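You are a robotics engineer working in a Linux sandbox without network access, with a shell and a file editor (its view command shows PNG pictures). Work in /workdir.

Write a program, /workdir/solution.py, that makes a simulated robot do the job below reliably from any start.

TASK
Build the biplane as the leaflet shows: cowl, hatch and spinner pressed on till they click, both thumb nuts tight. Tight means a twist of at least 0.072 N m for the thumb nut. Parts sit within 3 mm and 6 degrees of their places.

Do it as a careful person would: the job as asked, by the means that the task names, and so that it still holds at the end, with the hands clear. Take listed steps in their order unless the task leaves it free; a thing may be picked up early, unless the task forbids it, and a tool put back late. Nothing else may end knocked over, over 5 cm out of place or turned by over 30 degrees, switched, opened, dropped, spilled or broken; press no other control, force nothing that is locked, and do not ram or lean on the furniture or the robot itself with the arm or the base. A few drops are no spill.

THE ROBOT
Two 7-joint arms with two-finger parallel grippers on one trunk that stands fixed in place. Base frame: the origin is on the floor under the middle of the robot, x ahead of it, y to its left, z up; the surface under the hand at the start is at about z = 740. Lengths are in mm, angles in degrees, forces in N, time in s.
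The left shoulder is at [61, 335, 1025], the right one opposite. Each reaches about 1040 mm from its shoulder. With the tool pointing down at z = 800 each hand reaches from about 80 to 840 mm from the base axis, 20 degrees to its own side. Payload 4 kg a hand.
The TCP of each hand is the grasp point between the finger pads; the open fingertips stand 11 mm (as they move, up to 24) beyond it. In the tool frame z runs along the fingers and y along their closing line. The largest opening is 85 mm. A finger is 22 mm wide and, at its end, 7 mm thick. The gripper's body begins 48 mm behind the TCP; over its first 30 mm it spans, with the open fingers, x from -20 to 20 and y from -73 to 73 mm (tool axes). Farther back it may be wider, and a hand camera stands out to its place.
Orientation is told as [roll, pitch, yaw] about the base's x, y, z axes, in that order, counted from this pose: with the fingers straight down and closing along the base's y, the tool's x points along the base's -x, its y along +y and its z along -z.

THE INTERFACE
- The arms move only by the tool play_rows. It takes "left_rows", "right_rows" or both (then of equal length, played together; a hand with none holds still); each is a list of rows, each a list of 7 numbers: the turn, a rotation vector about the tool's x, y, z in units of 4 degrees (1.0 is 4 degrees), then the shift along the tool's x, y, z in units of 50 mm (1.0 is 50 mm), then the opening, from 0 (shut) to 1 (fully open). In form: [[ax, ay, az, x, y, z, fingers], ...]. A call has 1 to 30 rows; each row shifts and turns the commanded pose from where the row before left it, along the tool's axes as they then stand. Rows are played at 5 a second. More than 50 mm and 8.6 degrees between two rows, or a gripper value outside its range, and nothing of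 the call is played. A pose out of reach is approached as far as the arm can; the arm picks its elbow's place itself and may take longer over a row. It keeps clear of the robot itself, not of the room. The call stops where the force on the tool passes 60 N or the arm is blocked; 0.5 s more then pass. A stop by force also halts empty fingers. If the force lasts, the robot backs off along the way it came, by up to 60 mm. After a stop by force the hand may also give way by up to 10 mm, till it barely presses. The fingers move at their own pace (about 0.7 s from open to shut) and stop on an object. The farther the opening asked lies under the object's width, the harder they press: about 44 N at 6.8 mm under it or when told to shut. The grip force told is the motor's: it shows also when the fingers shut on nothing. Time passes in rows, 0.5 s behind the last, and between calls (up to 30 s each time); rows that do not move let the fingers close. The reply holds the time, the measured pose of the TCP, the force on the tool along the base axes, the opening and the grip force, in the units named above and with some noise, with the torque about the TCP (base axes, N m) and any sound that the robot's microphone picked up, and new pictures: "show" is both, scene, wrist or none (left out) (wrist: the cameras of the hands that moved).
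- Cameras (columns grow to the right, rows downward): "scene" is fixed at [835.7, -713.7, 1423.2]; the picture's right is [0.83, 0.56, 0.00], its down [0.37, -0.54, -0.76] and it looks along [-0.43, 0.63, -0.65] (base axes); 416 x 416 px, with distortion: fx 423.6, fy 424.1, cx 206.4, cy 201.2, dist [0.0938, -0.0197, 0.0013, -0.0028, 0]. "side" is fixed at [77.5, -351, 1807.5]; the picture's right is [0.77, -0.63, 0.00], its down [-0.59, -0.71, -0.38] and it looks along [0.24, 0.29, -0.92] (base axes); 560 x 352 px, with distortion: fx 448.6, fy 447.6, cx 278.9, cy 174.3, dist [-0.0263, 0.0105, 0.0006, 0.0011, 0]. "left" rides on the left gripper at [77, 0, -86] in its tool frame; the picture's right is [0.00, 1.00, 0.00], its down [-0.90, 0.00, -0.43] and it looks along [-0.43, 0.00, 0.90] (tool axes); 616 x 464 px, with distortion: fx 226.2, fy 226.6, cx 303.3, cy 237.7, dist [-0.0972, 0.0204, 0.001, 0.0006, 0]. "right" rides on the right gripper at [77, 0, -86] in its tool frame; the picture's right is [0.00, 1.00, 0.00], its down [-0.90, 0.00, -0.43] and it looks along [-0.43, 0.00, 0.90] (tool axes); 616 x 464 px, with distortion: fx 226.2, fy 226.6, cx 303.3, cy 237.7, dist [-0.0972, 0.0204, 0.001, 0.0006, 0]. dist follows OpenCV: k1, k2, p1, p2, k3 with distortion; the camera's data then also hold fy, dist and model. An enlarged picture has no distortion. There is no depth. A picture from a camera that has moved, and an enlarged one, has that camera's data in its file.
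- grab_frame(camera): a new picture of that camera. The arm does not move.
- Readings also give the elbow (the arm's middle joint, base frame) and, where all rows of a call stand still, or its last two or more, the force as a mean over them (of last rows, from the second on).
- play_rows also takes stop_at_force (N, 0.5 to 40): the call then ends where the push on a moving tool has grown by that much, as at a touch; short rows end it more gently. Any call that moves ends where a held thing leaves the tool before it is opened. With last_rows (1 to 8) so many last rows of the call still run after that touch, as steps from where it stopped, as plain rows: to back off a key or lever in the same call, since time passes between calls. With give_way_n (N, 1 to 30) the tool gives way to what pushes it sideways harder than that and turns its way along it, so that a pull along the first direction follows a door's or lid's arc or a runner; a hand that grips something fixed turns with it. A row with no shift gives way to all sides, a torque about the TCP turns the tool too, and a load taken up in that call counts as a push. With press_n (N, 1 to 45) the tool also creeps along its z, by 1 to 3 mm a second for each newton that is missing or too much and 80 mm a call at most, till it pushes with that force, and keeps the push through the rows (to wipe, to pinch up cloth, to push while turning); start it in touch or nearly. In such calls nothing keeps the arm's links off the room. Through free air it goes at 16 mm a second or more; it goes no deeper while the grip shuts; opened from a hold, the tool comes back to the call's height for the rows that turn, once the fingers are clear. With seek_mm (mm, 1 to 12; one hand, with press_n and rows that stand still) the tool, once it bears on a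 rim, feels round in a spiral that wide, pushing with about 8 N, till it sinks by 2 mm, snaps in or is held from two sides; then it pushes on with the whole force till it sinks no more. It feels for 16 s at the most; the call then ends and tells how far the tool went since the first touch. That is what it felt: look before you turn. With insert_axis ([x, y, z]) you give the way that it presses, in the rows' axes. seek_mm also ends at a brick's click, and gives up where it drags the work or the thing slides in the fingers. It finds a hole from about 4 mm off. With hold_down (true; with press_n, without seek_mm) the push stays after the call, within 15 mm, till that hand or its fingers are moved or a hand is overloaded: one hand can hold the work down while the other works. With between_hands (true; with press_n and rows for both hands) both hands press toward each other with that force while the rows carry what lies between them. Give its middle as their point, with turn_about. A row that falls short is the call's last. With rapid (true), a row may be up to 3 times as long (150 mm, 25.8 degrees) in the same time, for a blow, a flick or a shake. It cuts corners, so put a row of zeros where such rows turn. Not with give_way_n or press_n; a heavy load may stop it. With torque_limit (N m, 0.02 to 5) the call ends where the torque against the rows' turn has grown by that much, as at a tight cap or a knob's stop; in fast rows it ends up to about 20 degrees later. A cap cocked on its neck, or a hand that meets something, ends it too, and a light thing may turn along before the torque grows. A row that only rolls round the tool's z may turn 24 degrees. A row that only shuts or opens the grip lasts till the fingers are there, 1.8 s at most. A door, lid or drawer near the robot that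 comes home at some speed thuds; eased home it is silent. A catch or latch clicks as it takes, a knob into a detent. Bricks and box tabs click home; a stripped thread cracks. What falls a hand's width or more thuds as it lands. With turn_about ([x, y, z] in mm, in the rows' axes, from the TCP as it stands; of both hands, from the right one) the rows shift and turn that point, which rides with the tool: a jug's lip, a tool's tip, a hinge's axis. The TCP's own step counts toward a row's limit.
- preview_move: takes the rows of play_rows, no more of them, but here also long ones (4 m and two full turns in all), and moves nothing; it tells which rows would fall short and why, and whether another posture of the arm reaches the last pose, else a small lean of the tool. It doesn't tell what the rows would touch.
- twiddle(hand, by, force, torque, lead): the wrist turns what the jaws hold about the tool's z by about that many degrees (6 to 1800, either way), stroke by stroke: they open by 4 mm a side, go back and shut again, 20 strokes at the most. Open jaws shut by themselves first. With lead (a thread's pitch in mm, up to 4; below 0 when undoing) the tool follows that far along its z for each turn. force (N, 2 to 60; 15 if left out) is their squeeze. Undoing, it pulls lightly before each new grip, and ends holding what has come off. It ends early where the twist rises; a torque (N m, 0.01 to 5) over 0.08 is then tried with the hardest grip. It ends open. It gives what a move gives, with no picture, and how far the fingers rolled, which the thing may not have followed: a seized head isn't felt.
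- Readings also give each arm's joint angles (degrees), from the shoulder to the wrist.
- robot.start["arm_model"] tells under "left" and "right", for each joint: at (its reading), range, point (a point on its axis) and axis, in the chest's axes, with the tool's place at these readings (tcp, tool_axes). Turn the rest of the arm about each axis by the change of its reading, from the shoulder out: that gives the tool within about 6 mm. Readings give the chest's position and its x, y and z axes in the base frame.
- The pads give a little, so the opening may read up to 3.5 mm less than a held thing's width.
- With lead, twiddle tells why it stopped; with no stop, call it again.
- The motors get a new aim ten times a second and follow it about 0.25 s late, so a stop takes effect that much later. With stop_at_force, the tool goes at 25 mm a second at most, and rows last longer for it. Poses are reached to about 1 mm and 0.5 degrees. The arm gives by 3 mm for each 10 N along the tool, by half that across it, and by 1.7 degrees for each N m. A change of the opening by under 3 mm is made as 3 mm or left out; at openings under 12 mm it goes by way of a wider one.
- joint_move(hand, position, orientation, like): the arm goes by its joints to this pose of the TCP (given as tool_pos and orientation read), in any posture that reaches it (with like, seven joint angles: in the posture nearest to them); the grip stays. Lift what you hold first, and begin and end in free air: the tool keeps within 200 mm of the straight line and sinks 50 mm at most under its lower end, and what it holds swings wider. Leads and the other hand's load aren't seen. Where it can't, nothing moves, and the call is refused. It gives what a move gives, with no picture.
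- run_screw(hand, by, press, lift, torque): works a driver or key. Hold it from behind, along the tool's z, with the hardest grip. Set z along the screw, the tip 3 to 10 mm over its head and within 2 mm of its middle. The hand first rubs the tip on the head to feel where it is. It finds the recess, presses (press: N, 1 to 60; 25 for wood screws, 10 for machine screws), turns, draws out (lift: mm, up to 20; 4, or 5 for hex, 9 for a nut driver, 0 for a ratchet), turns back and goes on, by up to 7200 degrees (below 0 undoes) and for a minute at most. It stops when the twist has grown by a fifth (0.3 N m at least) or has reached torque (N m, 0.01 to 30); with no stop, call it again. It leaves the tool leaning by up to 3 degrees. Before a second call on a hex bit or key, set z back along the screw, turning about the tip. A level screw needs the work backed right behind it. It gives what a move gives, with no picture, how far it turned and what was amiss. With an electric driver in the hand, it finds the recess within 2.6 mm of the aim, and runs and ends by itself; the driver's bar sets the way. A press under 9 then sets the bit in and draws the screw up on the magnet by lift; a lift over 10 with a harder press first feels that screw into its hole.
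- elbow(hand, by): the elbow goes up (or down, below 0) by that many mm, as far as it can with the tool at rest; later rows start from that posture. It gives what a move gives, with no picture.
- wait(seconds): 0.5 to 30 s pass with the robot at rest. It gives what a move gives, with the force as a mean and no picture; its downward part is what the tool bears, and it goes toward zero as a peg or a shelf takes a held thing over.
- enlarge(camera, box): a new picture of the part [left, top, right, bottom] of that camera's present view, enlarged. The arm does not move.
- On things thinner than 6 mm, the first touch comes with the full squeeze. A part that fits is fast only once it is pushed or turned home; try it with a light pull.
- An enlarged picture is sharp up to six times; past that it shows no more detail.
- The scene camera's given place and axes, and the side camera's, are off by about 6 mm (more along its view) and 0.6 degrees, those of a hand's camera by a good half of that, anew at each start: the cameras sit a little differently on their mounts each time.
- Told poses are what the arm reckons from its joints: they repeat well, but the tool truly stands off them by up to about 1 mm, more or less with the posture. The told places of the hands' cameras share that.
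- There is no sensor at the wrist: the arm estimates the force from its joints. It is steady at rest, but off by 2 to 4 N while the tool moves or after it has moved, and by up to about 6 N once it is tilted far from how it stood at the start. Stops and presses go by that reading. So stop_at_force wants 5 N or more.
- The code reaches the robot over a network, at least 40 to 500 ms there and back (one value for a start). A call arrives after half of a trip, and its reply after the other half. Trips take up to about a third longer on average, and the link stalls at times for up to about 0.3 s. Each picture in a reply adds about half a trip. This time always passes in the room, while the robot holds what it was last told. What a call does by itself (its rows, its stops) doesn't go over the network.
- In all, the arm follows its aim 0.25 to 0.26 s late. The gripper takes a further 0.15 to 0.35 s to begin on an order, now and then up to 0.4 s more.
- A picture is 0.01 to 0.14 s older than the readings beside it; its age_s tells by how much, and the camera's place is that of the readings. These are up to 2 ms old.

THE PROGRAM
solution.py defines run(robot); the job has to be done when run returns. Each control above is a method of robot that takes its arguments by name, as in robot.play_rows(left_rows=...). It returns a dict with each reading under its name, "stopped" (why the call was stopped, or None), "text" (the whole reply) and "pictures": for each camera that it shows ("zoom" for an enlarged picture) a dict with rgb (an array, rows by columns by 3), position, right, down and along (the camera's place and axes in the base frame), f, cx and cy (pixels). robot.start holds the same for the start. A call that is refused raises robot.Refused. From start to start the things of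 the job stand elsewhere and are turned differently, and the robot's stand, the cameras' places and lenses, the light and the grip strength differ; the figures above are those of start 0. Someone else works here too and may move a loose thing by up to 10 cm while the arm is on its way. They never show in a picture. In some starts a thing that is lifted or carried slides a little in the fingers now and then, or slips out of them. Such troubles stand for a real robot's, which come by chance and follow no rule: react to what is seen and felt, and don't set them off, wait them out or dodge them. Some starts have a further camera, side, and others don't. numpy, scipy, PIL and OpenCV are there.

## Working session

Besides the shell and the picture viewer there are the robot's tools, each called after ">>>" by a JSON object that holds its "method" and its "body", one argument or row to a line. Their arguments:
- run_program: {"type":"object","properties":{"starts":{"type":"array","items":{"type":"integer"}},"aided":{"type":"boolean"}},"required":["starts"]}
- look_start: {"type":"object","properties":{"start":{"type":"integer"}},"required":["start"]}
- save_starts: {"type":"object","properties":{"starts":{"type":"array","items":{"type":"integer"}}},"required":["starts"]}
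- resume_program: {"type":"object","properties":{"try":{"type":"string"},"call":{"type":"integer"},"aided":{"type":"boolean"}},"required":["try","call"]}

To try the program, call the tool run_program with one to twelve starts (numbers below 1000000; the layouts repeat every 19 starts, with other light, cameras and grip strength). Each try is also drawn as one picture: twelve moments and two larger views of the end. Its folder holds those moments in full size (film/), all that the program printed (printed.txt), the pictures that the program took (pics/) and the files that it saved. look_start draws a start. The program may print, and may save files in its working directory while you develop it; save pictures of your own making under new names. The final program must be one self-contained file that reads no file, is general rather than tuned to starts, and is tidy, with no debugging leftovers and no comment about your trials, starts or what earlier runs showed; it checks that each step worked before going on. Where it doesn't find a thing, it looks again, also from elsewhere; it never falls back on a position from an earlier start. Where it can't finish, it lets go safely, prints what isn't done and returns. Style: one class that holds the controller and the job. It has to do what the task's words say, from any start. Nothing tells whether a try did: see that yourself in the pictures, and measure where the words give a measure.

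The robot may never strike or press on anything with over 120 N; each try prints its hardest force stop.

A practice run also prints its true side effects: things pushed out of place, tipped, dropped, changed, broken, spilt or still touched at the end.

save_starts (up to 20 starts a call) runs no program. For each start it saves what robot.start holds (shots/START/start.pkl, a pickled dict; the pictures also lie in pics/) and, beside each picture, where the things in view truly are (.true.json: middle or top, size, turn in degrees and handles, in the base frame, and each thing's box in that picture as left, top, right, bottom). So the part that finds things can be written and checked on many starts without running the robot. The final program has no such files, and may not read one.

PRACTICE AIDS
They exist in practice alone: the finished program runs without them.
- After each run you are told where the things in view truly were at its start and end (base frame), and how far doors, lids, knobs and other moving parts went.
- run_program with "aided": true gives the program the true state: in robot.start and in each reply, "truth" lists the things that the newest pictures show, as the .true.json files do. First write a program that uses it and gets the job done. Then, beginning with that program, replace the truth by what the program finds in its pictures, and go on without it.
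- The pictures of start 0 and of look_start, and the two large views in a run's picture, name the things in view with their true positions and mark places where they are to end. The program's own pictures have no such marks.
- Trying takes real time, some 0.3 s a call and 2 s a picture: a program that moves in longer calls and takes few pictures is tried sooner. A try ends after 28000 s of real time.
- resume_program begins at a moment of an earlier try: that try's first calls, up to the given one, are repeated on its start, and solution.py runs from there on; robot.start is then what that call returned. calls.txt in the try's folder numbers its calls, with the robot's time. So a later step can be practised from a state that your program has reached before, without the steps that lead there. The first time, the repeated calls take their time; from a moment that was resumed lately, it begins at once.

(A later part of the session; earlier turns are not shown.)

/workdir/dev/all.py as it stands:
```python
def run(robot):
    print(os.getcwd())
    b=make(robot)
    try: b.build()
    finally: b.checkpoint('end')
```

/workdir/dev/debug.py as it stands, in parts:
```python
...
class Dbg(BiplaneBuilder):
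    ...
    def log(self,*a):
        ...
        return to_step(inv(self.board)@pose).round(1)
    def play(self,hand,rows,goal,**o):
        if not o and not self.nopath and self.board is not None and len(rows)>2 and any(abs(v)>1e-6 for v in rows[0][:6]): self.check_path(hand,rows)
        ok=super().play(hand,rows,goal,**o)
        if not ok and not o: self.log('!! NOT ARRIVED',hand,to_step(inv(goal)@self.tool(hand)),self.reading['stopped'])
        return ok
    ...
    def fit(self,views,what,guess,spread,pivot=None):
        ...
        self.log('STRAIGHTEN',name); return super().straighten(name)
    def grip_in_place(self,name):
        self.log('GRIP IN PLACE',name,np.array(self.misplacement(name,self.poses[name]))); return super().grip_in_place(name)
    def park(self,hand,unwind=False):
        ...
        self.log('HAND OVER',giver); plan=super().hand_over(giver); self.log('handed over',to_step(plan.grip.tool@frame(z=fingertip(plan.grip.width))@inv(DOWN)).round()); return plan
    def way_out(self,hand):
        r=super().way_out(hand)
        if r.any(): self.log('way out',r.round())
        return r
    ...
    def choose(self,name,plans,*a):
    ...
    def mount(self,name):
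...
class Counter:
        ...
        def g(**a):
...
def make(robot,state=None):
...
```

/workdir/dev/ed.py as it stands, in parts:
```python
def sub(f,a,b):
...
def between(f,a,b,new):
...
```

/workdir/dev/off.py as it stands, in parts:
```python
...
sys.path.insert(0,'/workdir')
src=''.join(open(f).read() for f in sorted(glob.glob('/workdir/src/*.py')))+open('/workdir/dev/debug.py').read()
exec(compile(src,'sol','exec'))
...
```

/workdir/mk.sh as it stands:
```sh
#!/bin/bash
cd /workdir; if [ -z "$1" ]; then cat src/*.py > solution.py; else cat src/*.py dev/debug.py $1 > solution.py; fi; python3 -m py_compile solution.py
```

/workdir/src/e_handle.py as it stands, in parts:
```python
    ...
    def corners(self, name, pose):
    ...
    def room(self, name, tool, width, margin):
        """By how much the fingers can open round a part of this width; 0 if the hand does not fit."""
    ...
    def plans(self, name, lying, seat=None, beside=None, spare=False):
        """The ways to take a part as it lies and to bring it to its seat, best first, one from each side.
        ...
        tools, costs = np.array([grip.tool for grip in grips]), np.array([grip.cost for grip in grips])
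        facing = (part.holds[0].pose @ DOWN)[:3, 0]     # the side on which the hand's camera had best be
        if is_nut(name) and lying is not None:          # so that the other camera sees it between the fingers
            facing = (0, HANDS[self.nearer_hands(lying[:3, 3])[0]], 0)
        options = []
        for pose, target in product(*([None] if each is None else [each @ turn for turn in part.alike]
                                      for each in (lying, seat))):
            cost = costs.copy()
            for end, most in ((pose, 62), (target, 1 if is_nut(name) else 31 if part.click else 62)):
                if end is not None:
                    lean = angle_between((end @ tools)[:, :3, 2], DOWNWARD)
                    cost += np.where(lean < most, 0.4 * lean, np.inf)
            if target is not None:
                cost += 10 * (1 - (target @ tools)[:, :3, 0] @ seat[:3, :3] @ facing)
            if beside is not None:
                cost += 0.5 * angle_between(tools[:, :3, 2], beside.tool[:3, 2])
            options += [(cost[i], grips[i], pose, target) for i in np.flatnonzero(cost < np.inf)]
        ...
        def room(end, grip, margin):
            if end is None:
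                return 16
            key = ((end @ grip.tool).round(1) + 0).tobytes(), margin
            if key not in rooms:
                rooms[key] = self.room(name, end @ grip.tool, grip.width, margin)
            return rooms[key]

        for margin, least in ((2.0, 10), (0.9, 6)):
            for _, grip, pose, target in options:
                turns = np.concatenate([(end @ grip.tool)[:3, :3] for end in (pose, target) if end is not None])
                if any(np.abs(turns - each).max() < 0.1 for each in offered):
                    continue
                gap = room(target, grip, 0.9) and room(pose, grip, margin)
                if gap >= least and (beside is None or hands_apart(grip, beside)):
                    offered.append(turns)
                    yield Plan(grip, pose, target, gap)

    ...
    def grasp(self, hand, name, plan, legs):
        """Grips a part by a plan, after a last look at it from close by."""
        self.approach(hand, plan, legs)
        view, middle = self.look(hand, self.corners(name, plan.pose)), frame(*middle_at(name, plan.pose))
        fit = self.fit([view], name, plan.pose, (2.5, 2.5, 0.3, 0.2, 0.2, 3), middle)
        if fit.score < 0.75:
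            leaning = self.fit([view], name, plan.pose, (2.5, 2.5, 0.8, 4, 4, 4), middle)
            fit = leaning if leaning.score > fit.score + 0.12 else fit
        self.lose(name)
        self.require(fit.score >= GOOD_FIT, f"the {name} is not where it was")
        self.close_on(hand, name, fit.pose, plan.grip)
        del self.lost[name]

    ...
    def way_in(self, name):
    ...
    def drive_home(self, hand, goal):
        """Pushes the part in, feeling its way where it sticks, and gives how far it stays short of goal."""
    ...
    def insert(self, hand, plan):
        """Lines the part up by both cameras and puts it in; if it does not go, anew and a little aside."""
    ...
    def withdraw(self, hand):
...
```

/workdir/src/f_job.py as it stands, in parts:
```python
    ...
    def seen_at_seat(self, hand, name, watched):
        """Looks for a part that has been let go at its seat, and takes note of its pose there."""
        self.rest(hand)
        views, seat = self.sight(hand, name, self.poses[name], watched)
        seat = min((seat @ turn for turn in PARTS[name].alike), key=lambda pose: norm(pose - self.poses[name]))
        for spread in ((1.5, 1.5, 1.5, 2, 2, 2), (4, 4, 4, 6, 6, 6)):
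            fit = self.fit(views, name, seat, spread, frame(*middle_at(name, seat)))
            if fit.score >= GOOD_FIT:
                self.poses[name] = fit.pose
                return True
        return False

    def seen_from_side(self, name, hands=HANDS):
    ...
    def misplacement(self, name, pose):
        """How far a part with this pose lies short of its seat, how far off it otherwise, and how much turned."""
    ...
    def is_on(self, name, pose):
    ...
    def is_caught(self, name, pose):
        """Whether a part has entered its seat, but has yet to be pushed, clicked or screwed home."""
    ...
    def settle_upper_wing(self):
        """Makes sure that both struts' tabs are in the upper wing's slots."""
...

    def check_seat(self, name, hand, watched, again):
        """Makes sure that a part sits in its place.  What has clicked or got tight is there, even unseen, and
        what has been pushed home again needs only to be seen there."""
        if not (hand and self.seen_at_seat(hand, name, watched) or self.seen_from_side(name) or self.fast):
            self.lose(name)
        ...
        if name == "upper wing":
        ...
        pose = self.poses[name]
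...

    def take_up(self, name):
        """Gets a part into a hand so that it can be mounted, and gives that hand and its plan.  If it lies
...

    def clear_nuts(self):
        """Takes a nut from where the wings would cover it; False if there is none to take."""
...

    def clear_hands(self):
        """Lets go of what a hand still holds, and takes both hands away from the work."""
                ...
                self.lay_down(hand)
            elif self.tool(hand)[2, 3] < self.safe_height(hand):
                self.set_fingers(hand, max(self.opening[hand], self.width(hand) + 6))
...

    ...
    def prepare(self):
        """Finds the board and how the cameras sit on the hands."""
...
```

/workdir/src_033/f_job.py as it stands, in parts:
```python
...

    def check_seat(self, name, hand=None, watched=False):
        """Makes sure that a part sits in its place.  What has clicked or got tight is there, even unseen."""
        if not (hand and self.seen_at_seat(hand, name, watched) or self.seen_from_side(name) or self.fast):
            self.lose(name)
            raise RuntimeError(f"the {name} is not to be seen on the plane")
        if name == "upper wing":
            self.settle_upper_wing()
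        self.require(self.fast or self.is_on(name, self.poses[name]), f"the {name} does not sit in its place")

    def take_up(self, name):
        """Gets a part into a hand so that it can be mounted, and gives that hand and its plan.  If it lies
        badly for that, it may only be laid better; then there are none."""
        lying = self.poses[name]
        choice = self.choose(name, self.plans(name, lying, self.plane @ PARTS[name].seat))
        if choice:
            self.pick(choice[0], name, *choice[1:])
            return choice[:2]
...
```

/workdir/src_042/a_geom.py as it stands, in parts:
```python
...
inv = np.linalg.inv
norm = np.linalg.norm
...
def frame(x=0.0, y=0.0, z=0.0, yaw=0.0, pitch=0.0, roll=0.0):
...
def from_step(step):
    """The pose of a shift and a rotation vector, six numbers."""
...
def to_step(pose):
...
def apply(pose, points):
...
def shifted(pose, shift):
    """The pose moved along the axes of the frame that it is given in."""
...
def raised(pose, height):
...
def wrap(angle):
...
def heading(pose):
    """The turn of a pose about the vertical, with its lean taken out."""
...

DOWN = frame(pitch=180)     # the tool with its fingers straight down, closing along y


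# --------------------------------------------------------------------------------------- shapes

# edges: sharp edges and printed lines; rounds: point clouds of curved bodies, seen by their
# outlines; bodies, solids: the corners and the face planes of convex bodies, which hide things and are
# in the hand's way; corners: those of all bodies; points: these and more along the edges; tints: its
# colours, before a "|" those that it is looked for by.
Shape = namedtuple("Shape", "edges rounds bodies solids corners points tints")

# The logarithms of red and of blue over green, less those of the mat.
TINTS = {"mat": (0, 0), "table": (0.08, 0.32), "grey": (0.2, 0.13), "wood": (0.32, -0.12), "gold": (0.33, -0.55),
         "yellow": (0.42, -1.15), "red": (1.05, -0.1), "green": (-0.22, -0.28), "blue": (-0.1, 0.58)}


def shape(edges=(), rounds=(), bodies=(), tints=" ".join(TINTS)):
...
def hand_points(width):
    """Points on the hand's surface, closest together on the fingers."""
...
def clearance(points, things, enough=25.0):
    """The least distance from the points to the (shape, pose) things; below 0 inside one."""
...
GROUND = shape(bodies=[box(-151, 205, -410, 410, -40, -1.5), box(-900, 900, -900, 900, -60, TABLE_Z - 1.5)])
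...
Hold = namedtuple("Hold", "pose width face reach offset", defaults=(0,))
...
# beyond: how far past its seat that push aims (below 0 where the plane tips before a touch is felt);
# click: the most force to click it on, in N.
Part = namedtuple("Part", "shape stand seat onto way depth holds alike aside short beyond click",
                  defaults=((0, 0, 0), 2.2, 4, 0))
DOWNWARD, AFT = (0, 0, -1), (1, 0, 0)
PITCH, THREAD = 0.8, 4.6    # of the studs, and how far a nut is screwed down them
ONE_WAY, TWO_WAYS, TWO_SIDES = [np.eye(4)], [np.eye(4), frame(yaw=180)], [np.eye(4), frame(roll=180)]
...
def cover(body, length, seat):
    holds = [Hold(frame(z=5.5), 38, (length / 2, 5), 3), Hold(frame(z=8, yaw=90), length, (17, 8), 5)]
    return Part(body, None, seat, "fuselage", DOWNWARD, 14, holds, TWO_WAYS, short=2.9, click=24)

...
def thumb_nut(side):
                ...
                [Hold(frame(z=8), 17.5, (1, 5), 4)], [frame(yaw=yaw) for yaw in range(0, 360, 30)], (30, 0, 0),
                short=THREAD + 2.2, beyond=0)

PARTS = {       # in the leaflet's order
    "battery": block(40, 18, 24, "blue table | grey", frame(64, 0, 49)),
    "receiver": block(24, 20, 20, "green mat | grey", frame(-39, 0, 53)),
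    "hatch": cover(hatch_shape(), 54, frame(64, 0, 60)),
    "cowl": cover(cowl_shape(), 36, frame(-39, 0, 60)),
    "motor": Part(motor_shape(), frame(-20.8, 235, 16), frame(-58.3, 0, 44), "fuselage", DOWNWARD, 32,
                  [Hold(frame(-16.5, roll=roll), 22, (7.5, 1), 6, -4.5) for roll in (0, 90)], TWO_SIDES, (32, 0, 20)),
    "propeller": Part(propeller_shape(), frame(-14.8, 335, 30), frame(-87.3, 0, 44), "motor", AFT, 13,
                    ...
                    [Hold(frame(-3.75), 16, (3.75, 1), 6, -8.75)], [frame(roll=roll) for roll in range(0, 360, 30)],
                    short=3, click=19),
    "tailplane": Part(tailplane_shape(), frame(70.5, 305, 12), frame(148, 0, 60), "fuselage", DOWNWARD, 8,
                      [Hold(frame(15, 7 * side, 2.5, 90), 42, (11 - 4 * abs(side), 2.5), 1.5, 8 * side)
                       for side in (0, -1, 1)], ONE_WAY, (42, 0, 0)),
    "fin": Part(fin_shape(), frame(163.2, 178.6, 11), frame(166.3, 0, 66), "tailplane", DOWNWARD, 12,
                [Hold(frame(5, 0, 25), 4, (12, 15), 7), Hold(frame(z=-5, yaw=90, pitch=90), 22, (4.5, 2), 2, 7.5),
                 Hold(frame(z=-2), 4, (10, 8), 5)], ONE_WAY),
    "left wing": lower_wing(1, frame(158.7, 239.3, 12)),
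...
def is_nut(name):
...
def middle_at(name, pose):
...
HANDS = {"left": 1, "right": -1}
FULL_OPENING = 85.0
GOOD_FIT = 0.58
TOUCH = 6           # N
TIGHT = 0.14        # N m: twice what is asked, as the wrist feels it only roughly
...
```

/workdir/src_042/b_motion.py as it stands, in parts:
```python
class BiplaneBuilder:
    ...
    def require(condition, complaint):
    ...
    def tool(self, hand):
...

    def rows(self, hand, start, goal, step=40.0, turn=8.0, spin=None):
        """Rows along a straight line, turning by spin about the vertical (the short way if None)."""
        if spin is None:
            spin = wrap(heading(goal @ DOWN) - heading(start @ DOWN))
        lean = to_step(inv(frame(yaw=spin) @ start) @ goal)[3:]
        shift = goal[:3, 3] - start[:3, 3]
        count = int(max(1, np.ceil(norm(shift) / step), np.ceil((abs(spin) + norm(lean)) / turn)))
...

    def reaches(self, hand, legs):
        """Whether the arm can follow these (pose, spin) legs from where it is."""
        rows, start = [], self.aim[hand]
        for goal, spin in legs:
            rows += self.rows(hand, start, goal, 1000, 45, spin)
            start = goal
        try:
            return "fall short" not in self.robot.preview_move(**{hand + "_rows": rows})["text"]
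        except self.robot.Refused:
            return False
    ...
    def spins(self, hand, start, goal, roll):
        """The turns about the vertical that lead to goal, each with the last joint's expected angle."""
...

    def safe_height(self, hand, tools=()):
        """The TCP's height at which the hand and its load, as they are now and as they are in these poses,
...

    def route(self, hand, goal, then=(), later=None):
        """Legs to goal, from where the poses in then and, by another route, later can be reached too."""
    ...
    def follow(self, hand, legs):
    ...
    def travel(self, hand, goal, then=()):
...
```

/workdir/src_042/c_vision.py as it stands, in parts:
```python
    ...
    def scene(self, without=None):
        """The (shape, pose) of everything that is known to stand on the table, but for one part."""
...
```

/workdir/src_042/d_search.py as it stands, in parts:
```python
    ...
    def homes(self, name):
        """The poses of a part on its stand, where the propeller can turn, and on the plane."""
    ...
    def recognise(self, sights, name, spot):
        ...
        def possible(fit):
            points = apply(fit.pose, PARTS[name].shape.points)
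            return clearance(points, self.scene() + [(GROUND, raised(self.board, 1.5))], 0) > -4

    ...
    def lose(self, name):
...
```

View /workdir/tmp/m.png

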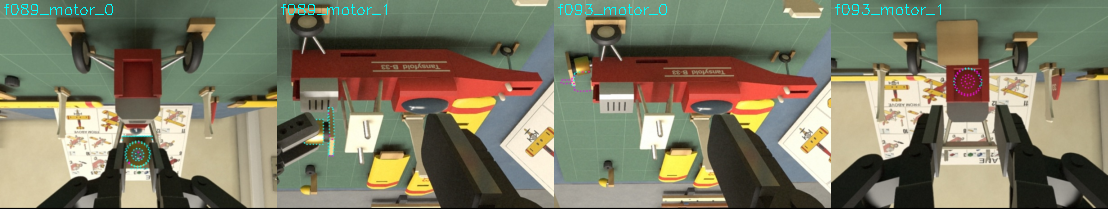

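```bash
cd /workdir; cat dev/ed.py; cat > tmp/e1.py <<'E'
exec(open('/workdir/dev/ed.py').read())
# lean field
sub(A,'''# click: the most force to click it on, in N.
Part = namedtuple("Part", "shape stand seat onto way depth holds alike aside short beyond click",
                  defaults=((0, 0, 0), 2.2, 4, 0))''','''# click: the most force to click it on, in N; lean: how far the hand may lean to put it on.
Part = namedtuple("Part", "shape stand seat onto way depth holds alike aside short beyond click lean",
                  defaults=((0, 0, 0), 2.2, 4, 0, 62))''')
sub(A,'holds, TWO_WAYS, short=2.9, click=24)','holds, TWO_WAYS, short=2.9, click=24, lean=32)')
sub(A,'short=THREAD + 2.2, beyond=0)','short=THREAD + 2.2, beyond=0, lean=1)')
sub(A,'''TWO_SIDES, (32, 0, 20)),''','''TWO_SIDES, (32, 0, 20),
                  lean=32),''')
sub(A,'short=3, click=19),','short=3, click=19, lean=32),')
sub(E,'((pose, 62), (target, 1 if is_nut(name) else 31 if part.click else 62))','((pose, 62), (target, part.lean))')
sub(A,'''                      [Hold(frame(15, 7 * side, 2.5, 90), 42, (11 - 4 * abs(side), 2.5), 1.5, 8 * side)
                       for side in (0, -1, 1)], ONE_WAY, (42, 0, 0)),''','''                      [Hold(frame(15, y, 2.5, 90), 42, (half, 2.5), 1.2, offset)
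                       for y, half, offset in ((0, 11, 0), (0, 3, 0), (-7, 7, -8), (7, 7, 8))], ONE_WAY, (-42, 0, 12)),''')
sub(A,'''                 Hold(frame(z=-2), 4, (10, 8), 5)], ONE_WAY),''','''                 Hold(frame(z=-2), 4, (10, 8), 5), Hold(frame(8.7, 0, 18.4, roll=90), 58.8, (5, 2), 2)], ONE_WAY),''')
# third pass
sub(E,'''        for margin, least in ((2.0, 10), (0.9, 6)):''','''        for margin, seat_margin, least in ((2, 0.9, 10), (0.9, 0.9, 6), (0.9, -0.3, 6)):''')
sub(E,'room(target, grip, 0.9) and room','room(target, grip, seat_margin) and room')
# hidden close-up
sub(E,'''        self.require(fit.score >= GOOD_FIT, f"the {name} is not where it was")''','''        out_of_sight = fit.doubt == np.inf
        self.require(fit.score >= GOOD_FIT or out_of_sight, f"the {name} is not where it was")''')
# seat
sub(F,'''        seat = min((seat @ turn for turn in PARTS[name].alike), key=lambda pose: norm(pose - self.poses[name]))
''','')
between(F,'    def check_seat(self','    def take_up(self','''    def check_seat(self, name, hand=None, watched=False):
        """Finds how a part sits on the plane.  What has clicked or got tight is there, even unseen."""
        if not (hand and self.seen_at_seat(hand, name, watched) or self.seen_from_side(name) or self.fast):
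            self.lose(name)
            raise RuntimeError(f"the {name} is not to be seen on the plane")
        if name == "upper wing":
            self.settle_upper_wing()

    def let_go(self, hand, watched=False):
        """Leaves a part on the plane, a nut once it is tight, and looks how it sits."""
        name = self.held[hand].name
        (self.screw_down if is_nut(name) else self.release)(hand)
        self.withdraw(hand)
        self.check_seat(name, hand, watched and not is_nut(name))

''')
between(F,'    def grip_in_place(self','    def clear_hands(self','''    def push_home(self, name):
        """Grips a part that is caught in its seat, and pushes or screws it the rest of the way."""
        choice = self.choose(name, self.plans(name, self.poses[name], self.plane @ PARTS[name].seat))
        self.require(choice, f"no hand can get at the {name}")
        hand, short = choice[0], self.misplacement(name, self.poses[name])[0]
        self.grasp(hand, name, *choice[1:])
        if not is_nut(name):
            self.drive_home(hand, shifted(self.aim[hand], self.way_in(name) * short))
        self.let_go(hand)

    def attempt(self, name):
        """One go at a part, from wherever an earlier one has left it."""
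        if "wing" in name and self.clear_nuts():
            return
        if self.fast or self.is_on(name, self.poses[name]) or self.is_caught(name, self.poses[name]):
            self.check_seat(name)
        elif taken := self.take_up(name):
            self.let_go(taken[0], self.insert(*taken))
        else:
            return
        if self.is_caught(name, self.poses[name]):
            self.push_home(name)
        short = self.misplacement(name, self.poses[name])[0]
        self.require(self.fast or self.is_on(name, self.poses[name]), f"the {name} does not sit in its place")
        self.require(self.fast or not PARTS[name].click or short < 1, f"the {name} has not clicked on")
        if name == "propeller":     # the spinner will push it the rest of the way
            self.poses[name] = shifted(self.poses[name], self.way_in(name) * short)
        self.mounted.append(name)

''')
sub(D,'''            return clearance(points, self.scene() + [(GROUND, raised(self.board, 1.5))], 0) > -4''','''            in_seat = norm(middle_at(name, fit.pose) - middle_at(name, self.homes(name)[-1])) < 15
            return in_seat or clearance(points, self.scene() + [(GROUND, raised(self.board, 1.5))], 0) > -4''')
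# routes
sub(A,'''DOWN = frame(pitch=180)     # the tool with its fingers straight down, closing along y
''','''DOWN = frame(pitch=180)     # the tool with its fingers straight down, closing along y


def path(start, goal, step, turn, spin=None):
    """The tool's poses along a straight line, turning by spin about the vertical (the short way if None)."""
    if spin is None:
        spin = wrap(heading(goal @ DOWN) - heading(start @ DOWN))
    lean = to_step(inv(frame(yaw=spin) @ start) @ goal)[3:]
    shift = goal[:3, 3] - start[:3, 3]
    count = int(max(1, np.ceil(norm(shift) / step), np.ceil((abs(spin) + norm(lean)) / turn)))
    shares = np.linspace(0, 1, count + 1)
    poses = np.array([frame(yaw=spin * share) @ start @ from_step(np.r_[0, 0, 0, lean * share]) for share in shares])
    poses[:, :3, 3] = start[:3, 3] + np.outer(shares, shift)
    return poses
''')
between(B,'    def rows(self','    def play(self','''    def rows(self, hand, start, goal, step=40.0, turn=8.0, spin=None):
        poses = path(start, goal, step, turn, spin)
        return [[*(change[3:] / 4).tolist(), *(change[:3] / 50).tolist(), self.opening[hand] / FULL_OPENING]
                for change in map(to_step, inv(poses[:-1]) @ poses[1:])]

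''')
between(B,'    def safe_height(self','    def route(self','''    def passing_height(self, hand, tool, least=HIGH):
        """The TCP's height at which the hand and its load pass over what lies under this pose, and by the
        least height over the board."""
        points = np.concatenate([hand_points(width)[::7] for width in (0, 45, 85)])
        if hand in self.held:
            name, pose, _ = self.held[hand]
            points = np.r_[points, apply(pose, PARTS[name].shape.points)]
        points, height = apply(tool, points), HIGH
        lift = self.board[2, 3] - points[:, 2].min()
        while height > least and (free := clearance(points + (0, 0, lift + height), self.scene(), 70) - 20) > 3:
            height = max(height - free, least)
        return tool[2, 3] + lift + height

    def routes(self, hand, start, goal, roll):
        """The ways up, across and down to goal: their legs, and the last joint's expected angle.  A load is
        carried low, so that it does not fall far if it slips; an empty hand goes low only for more reach."""
        for least, (spin, end) in product((LOW,) if hand in self.held else (HIGH, LOW),
                                          self.spins(hand, start, goal, roll)):
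            heights = np.array([self.passing_height(hand, tool, least) for tool in path(start, goal, 25, 8, spin)])
            heights[[0, -1]] = np.maximum(heights[[0, -1]], (start[2, 3], goal[2, 3]))
            slopes = np.outer(np.arange(-300, 301, 5), np.linspace(-0.5, 0.5, len(heights)))
            ramps = slopes + (heights - slopes).max(axis=1, keepdims=True)
            first, last = min(ramps[:, [0, -1]], key=lambda ends: ends.sum() + np.ptp(ends) / 10)
            yield [(raised(start, first - start[2, 3]), None), (raised(goal, last - goal[2, 3]), spin),
                   (goal, None)], end

''')
sub(A,'FULL_OPENING = 85.0\n','FULL_OPENING = 85.0\nHIGH, LOW = 150, 40     # over the board: above everything, and above what lies loose\n')
sub(F,'self.safe_height(hand)','self.passing_height(hand, self.tool(hand))')
sub('/workdir/dev/debug.py','''    def grip_in_place(self,name):
        self.log('GRIP IN PLACE',name,np.array(self.misplacement(name,self.poses[name]))); return super().grip_in_place(name)''','''    def push_home(self,name):
        self.log('PUSH HOME',name,np.array(self.misplacement(name,self.poses[name]))); return super().push_home(name)''')
E
python3 tmp/e1.py; grep -n "safe_height" src/* dev/*.py; ./mk.sh
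```

```text
def sub(f,a,b):
    s=open(f).read(); assert s.count(a)==1,(f,a,s.count(a)); open(f,'w').write(s.replace(a,b))
def between(f,a,b,new):
    s=open(f).read(); i=s.index(a); j=s.index(b,i) if b else len(s); open(f,'w').write(s[:i]+new+s[j:])
A,B,C,D,E,F=['/workdir/src/'+n for n in ('a_geom.py','b_motion.py','c_vision.py','d_search.py','e_handle.py','f_job.py')]
```

```bash
cd /workdir; cat > tmp/e1.py <<'E'
exec(open('/workdir/dev/ed.py').read())
sub(B,'ends.sum() + np.ptp(ends) / 10','ends.sum() + 2 * ends.max()')
sub(F,'''        if self.fast or self.is_on(name, self.poses[name]) or self.is_caught(name, self.poses[name]):
            self.check_seat(name)
        elif taken := self.take_up(name):
            self.let_go(taken[0], self.insert(*taken))
        else:
            return
''','''        if not self.is_caught(name, self.poses[name]):
            if self.fast or self.is_on(name, self.poses[name]):
                self.check_seat(name)
            elif taken := self.take_up(name):
                self.let_go(taken[0], self.insert(*taken))
            else:
                return
''')
sub('/workdir/dev/debug.py','''    def way_out(self,hand):''','''    def travel(self,hand,goal,then=()):
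        t=time.process_time(); legs=self.route(hand,goal,then)
        if legs and hand in self.held:
            n,p,_=self.held[hand]; self.log('carry',n,[round(self.corners(n,g@p)[:,2].min()-self.board[2,3]) for g,_ in legs],f'{time.process_time()-t:.1f}s')
        return legs is not None and self.follow(hand,legs)
    def way_out(self,hand):''')
E
python3 tmp/e1.py; cat > dev/p1.py <<'E'
def run(robot):
    b=make(robot); b.prepare(); b.maxtrouble=3
    b.missing=lambda: [n for n in ('tailplane','fin') if n not in b.poses]
    for n in ('tailplane','fin'): b.mount(n)
    b.clear_hands()
E
./mk.sh dev/p1.py
```

```text
(no output)
```

>>> {"method": "run_program", "body": {
  "starts": [200,219]
}}

```text
start 200: the program ran to its end; ended at 164 s after 161 calls; force stops 0; side effects: none; picture: runs/044_start200/film.png
truly, at the start (base frame, mm): lower wing middle [743.0, 331.0, 768.0], turned -90.0 degrees; lower wing middle [663.0, -261.0, 768.0], turned -90.0 degrees; wing strut middle [676.0, 170.0, 799.0], turned -90.0 degrees; wing strut middle [676.0, -100.0, 799.0], turned -90.0 degrees; upper wing middle [743.0, -205.0, 768.0], turned -90.0 degrees; tailplane middle [664.0, 340.0, 766.0], turned -90.0 degrees; tail fin middle [746.0, 214.0, 781.0], turned -90.0 degrees; micro receiver middle [453.0, 335.0, 762.0], turned -71.0 degrees; two-cell battery middle [544.0, -219.0, 764.0], turned 99.0 degrees; nose motor middle [537.0, 270.0, 768.0], turned -90.0 degrees; small propeller middle [559.0, 370.0, 782.0], turned -90.0 degrees; thumb nut middle [490.0, -198.0, 758.0], turned -64.0 degrees; thumb nut middle [453.0, -116.0, 758.0], turned -145.0 degrees; top cowl middle [439.0, -34.0, 761.0], turned -14.0 degrees; canopy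 hatch middle [436.0, -276.0, 766.0], turned -14.0 degrees; spinner cone middle [519.0, -305.0, 781.0], turned -90.0 degrees
truly, at the end (base frame, mm): lower wing middle [743.0, 331.0, 768.0], turned -90.0 degrees; lower wing middle [663.0, -261.0, 768.0], turned -90.0 degrees; wing strut middle [676.0, 170.0, 799.0], turned -90.0 degrees; wing strut middle [676.0, -100.0, 799.0], turned -90.0 degrees; upper wing middle [743.0, -205.0, 768.0], turned -90.0 degrees; tailplane middle [742.0, 35.0, 814.0], turned -90.0 degrees; tail fin middle [748.0, 36.0, 834.0], turned -90.0 degrees; micro receiver middle [453.0, 335.0, 762.0], turned -71.0 degrees; two-cell battery middle [544.0, -219.0, 764.0], turned 99.0 degrees; nose motor middle [537.0, 270.0, 768.0], turned -90.0 degrees; small propeller middle [559.0, 370.0, 782.0], turned -90.0 degrees; thumb nut middle [490.0, -198.0, 758.0], turned -64.0 degrees; thumb nut middle [453.0, -116.0, 758.0], turned -145.0 degrees; top cowl middle [439.0, -34.0, 761.0], turned -14.0 degrees; canopy hatch middle [436.0, -276.0, 766.0], turned -14.0 degrees; spinner cone middle [519.0, -305.0, 781.0], turned -90.0 degrees

start 219: the program ran to its end; ended at 202 s after 198 calls; force stops 0; side effects: none; picture: runs/044_start219/film.png
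truly, at the start (base frame, mm): lower wing middle [743.0, 332.0, 768.0], turned -90.0 degrees; lower wing middle [663.0, -261.0, 768.0], turned -90.0 degrees; wing strut middle [676.0, 170.0, 799.0], turned -90.0 degrees; wing strut middle [676.0, -100.0, 799.0], turned -90.0 degrees; upper wing middle [743.0, -205.0, 768.0], turned -90.0 degrees; tailplane middle [664.0, 340.0, 766.0], turned -90.0 degrees; tail fin middle [745.0, 214.0, 781.0], turned -90.0 degrees; micro receiver middle [453.0, 335.0, 762.0], turned -71.0 degrees; two-cell battery middle [544.0, -219.0, 764.0], turned 99.0 degrees; nose motor middle [537.0, 270.0, 768.0], turned -90.0 degrees; small propeller middle [559.0, 370.0, 782.0], turned -90.0 degrees; thumb nut middle [490.0, -198.0, 758.0], turned -64.0 degrees; thumb nut middle [453.0, -116.0, 758.0], turned -145.0 degrees; top cowl middle [439.0, -34.0, 761.0], turned -14.0 degrees; canopy hatch middle [436.0, -276.0, 766.0], turned -14.0 degrees; spinner cone middle [519.0, -305.0, 781.0], turned -90.0 degrees
truly, at the end (base frame, mm): lower wing middle [743.0, 332.0, 768.0], turned -90.0 degrees; lower wing middle [663.0, -261.0, 768.0], turned -90.0 degrees; wing strut middle [676.0, 170.0, 799.0], turned -90.0 degrees; wing strut middle [676.0, -100.0, 799.0], turned -90.0 degrees; upper wing middle [743.0, -205.0, 768.0], turned -90.0 degrees; tailplane middle [742.0, 35.0, 814.0], turned -90.0 degrees; tail fin middle [748.0, 34.0, 834.0], turned -90.0 degrees; micro receiver middle [453.0, 335.0, 762.0], turned -71.0 degrees; two-cell battery middle [544.0, -219.0, 764.0], turned 99.0 degrees; nose motor middle [537.0, 270.0, 768.0], turned -90.0 degrees; small propeller middle [559.0, 370.0, 782.0], turned -90.0 degrees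; thumb nut middle [490.0, -198.0, 758.0], turned -64.0 degrees; thumb nut middle [453.0, -116.0, 758.0], turned -145.0 degrees; top cowl middle [439.0, -34.0, 761.0], turned -14.0 degrees; canopy hatch middle [436.0, -276.0, 766.0], turned -14.0 degrees; spinner cone middle [519.0, -305.0, 781.0], turned -90.0 degrees
fin: the arm did not get to the part
```

```bash
cd /workdir; for s in 200 219; do sed -n '/MOUNT tailplane/,$p' runs/044_start$s/log.txt | grep -v "fuselage\|CHECK" | sed 's/^\[[0-9]*s /[/; s/\.0\b//g; s/, /,/g' | cut -c1-150 | head -40; done
```

```text
[c47] ==== MOUNT tailplane
[c64] PLAN tailplane left grip [15,-10,4,-12,12,89] gap 16 from [70.5,305,12,0,0,-0] lean 15 to [148,-0,60,0,0,-0] 2.3s
[c67] fit9 tailplane 1.00 doubt 0.06 d [-2.1,0.8,0.4,0,0,0.5]
[c70] fingers left 0 -> 41.9 21.7
[c72] carry tailplane [115,115,92] 0.1s
[c75] watch True [121,-165,199] [0.3,-22,89.7]
[c78] fit13 tailplane 0.98 doubt 0.07 d [0.6,0.6,-0.5,0,0.4,0.1]
[c79] feed clearance 0
[c85] push free left [0.3,0.7,-4.7] dF [-2,0,5] w 41.9
[c86] RELEASE tailplane rel seat [-0.2,-0.5,0.6,-0.3,0.1,-0.1]
[c87] fingers left 51.9 -> 52.4 0.1
[c91] fit17 tailplane 0.99 doubt 0.06 d [0.5,-0.5,0.2,-0.1,-0.3,-0.3]
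[c91] ==== DONE tailplane True rel seat [0.4,-0.2,0.2,-0.3,-0.3,-0.3]
[c91] ==== MOUNT fin
[c128] PLAN fin left grip [7,-0,18,-23,0,178] gap 16 from [163.2,178.6,11,0,0,-0] lean 15 to [166.3,1.8,66,0,0,0.6] 5.1s
[c131] fit18 fin 0.69 doubt 0.29 d [-0.8,-3.5,0,0,0,2]
[c131] fit19 fin 0.70 doubt 0.27 d [-0.1,-3.3,0,0.3,-2,0.9]
[c134] fingers left 0 -> 4 18.5
[c136] carry fin [88,88,79] 0.2s
[c139] watch True [171,-163,213] [0,-22,90.4]
[c142] fit20 tailplane 0.86 doubt 0.09 d [-0.1,-0.3,0.3,0.1,0.1,0.1]
[c142] fit21 tailplane 0.98 doubt 0.53 d [0.1,-2,0.7,0.3,0.1,-0.3]
[c142] fit22 tailplane 0.98 doubt 0.51 d [0.2,-1.6,0.5,0.2,0.1,-0.3]
[c142] fit23 fin 0.90 doubt 0.11 d [-0.7,0.3,5.1,-0.1,0.3,0.1]
[c143] feed clearance 9
[c149] push free left [-0.1,0.3,-2.6] dF [-1,1,4] w 4
[c150] RELEASE fin rel seat [-0.4,-0.5,-0.8,-0.5,-0.2,-0.4]
[c151] fingers left 14 -> 14 0.1
[c155] fit24 tailplane 0.85 doubt 0.07 d [-0.1,0.3,0.1,0.1,0.1,0.2]
[c155] fit25 tailplane 1.00 doubt 0.57 d [0,-1.4,0.5,0.3,0,-0.1]
[c155] fit26 tailplane 0.99 doubt 0.56 d [0.2,-1.5,0.2,0.2,-0,-0.3]
[c155] fit27 fin 0.81 doubt 0.09 d [-0.8,0.4,-1,-0.1,-0.4,-0.2]
[c155] ==== DONE fin True rel seat [-0.3,0.1,-0.4,-0.2,-0.5,-0.2]
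[c156] fingers left 20 -> 20 0.1
[c47] ==== MOUNT tailplane
[c64] PLAN tailplane left grip [15,-10,4,-12,12,89] gap 16 from [70.5,305,12,0,0,-0] lean 15 to [148,0,60,0,0,-0] 2.3s
[c67] fit9 tailplane 1.00 doubt 0.06 d [-1.4,0,0.3,0,-0,0.1]
[c70] fingers left 0 -> 41.9 32.6
[c72] carry tailplane [117,117,92] 0.1s
[c75] watch True [121,-165,199] [0.1,-21.8,89.8]
[c78] fit13 tailplane 0.97 doubt 0.07 d [-0.5,-0.7,-0.6,0.2,0.6,0.1]
[c79] feed clearance 0.29
[c85] push free left [-0.1,0.4,-4.5] dF [1,0,5] w 41.9
[c86] RELEASE tailplane rel seat [0.1,-0.2,0.3,-0.1,0,0]
[c87] fingers left 51.9 -> 52.4 0.1
[c91] fit17 tailplane 0.99 doubt 0.06 d [-0.3,-0.1,0.3,-0.3,-0.2,0.2]
[c91] ==== DONE tailplane True rel seat [-0.4,0.1,0.3,-0.5,-0.3,0.2]
[c91] ==== MOUNT fin
[c125] PLAN fin left grip [9,0,19,0,-30,0] gap 16 from [163.2,178.6,11,0,0,-0] lean 30 to [166.2,-0.5,66,0,0,-0] 4.7s
   c126 play_rows {'left hand out of reach,approached as far as the arm can': 'row 3 (row 3: joint 4 at its end (1 is at the shoulder); short by 10 mm
[c127] !! NOT ARRIVED left [-41.12,-162.1,-26.44,-13.19,33.63,-85.37] None
[c127] !! TROUBLE fin RuntimeError('the arm did not get to the part')
[c128] fingers left 26.3 -> 26.5 0
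   c129 play_rows {'left hand out of reach,approached as far as the arm can': 'row 4 (row 4: joint 4 at its end (1 is at the shoulder); short by 8 mm 
[c132] !! NOT ARRIVED left [-3.5,-2.7,25.27,-0.3,-0.2,-0] None
[c142] PLANE [-0.3,-0.1,0,0,0,-0.1] True
[c164] PLAN fin left grip [7,0,18,0,-15,0] gap 16 from [163.2,178.6,11,0,0,-0] lean 15 to [166,-0.3,66,0,0,-0.1] 2.9s
[c167] fit20 fin 0.80 doubt 0.36 d [0.9,1.2,0,-0.2,0,1]
[c170] fingers left 0 -> 4 29
[c172] carry fin [80,90,79] 0.2s
[c175] watch True [169,-166,213] [0,-21.9,89.9]
[c178] fit21 tailplane 0.99 doubt 0.11 d [-0.1,0,0.3,0.2,-0.2,-0.1]
[c178] fit22 tailplane 0.99 doubt 0.50 d [-0.3,-1.4,0.4,0.2,0.1,0]
[c178] fit23 tailplane 0.99 doubt 0.49 d [-0.2,-1.3,0,0.1,0.1,0.1]
[c178] fit24 fin 0.80 doubt 0.13 d [1,-0.6,-1.7,0.1,-0.6,-0.1]
[c179] feed clearance 9
[c185] push free left [0.2,0.4,-2.2] dF [1,-0,4] w 4
[c186] RELEASE fin rel seat [-0.5,-0.1,-1.1,-0.2,-0.4,-0]
[c187] fingers left 14 -> 14 0
[c191] fit25 tailplane 0.97 doubt 0.12 d [0.5,-0.1,0.2,0,-0,-0]
[c191] fit26 tailplane 0.99 doubt 0.56 d [0.2,-1.4,0.1,0.1,0.1,0.1]
[c191] fit27 tailplane 0.99 doubt 0.54 d [-0.3,-1.3,-0.2,0.1,0.1,0.1]
[c191] fit28 fin 0.80 doubt 0.10 d [-0.1,-0.6,-0.8,-0.3,-0.4,-1.1]
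[c191] ==== DONE fin True rel seat [-0.3,-0.4,0,-0.5,-0.9,-1.1]
```

```bash
cd /workdir; ls runs/044_start200 | grep -v "^f[0-9]"; cat > tmp/e1.py <<'E'
exec(open('/workdir/dev/ed.py').read())
between(B,'    def reaches(self','        try:','''    def reaches(self, hand, legs):
        """Whether the arm can follow these (pose, spin) legs from where it is."""
        starts = [self.aim[hand]] + [goal for goal, _ in legs]
        for turn in (15, 25, 45):
            rows = [row for start, (goal, spin) in zip(starts, legs)
                    for row in self.rows(hand, start, goal, 8 * turn, turn, spin)]
            if len(rows) <= 30:
                break
''')
sub(B,'''        points = np.concatenate([hand_points(width)[::7] for width in (0, 45, 85)])
        if hand in self.held:
            name, pose, _ = self.held[hand]
            points = np.r_[points, apply(pose, PARTS[name].shape.points)]
        points, height = apply(tool, points), HIGH
''','''        clouds = [hand_points(width)[::7] for width in (0, 45, 85)]
        if hand in self.held:
            name, pose, width = self.held[hand]
            clouds = hand_points(round(width))[::3], apply(pose, PARTS[name].shape.points)
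        points, height = apply(tool, np.concatenate(clouds)), HIGH
''')
E
python3 tmp/e1.py; ./mk.sh dev/all.py; rm -rf src_045; cp -r src src_045
```

```text
calls.txt
film
film.png
log.txt
pics
printed.txt
solution.py
state_47.pkl
state_91.pkl
wide.pkl
```

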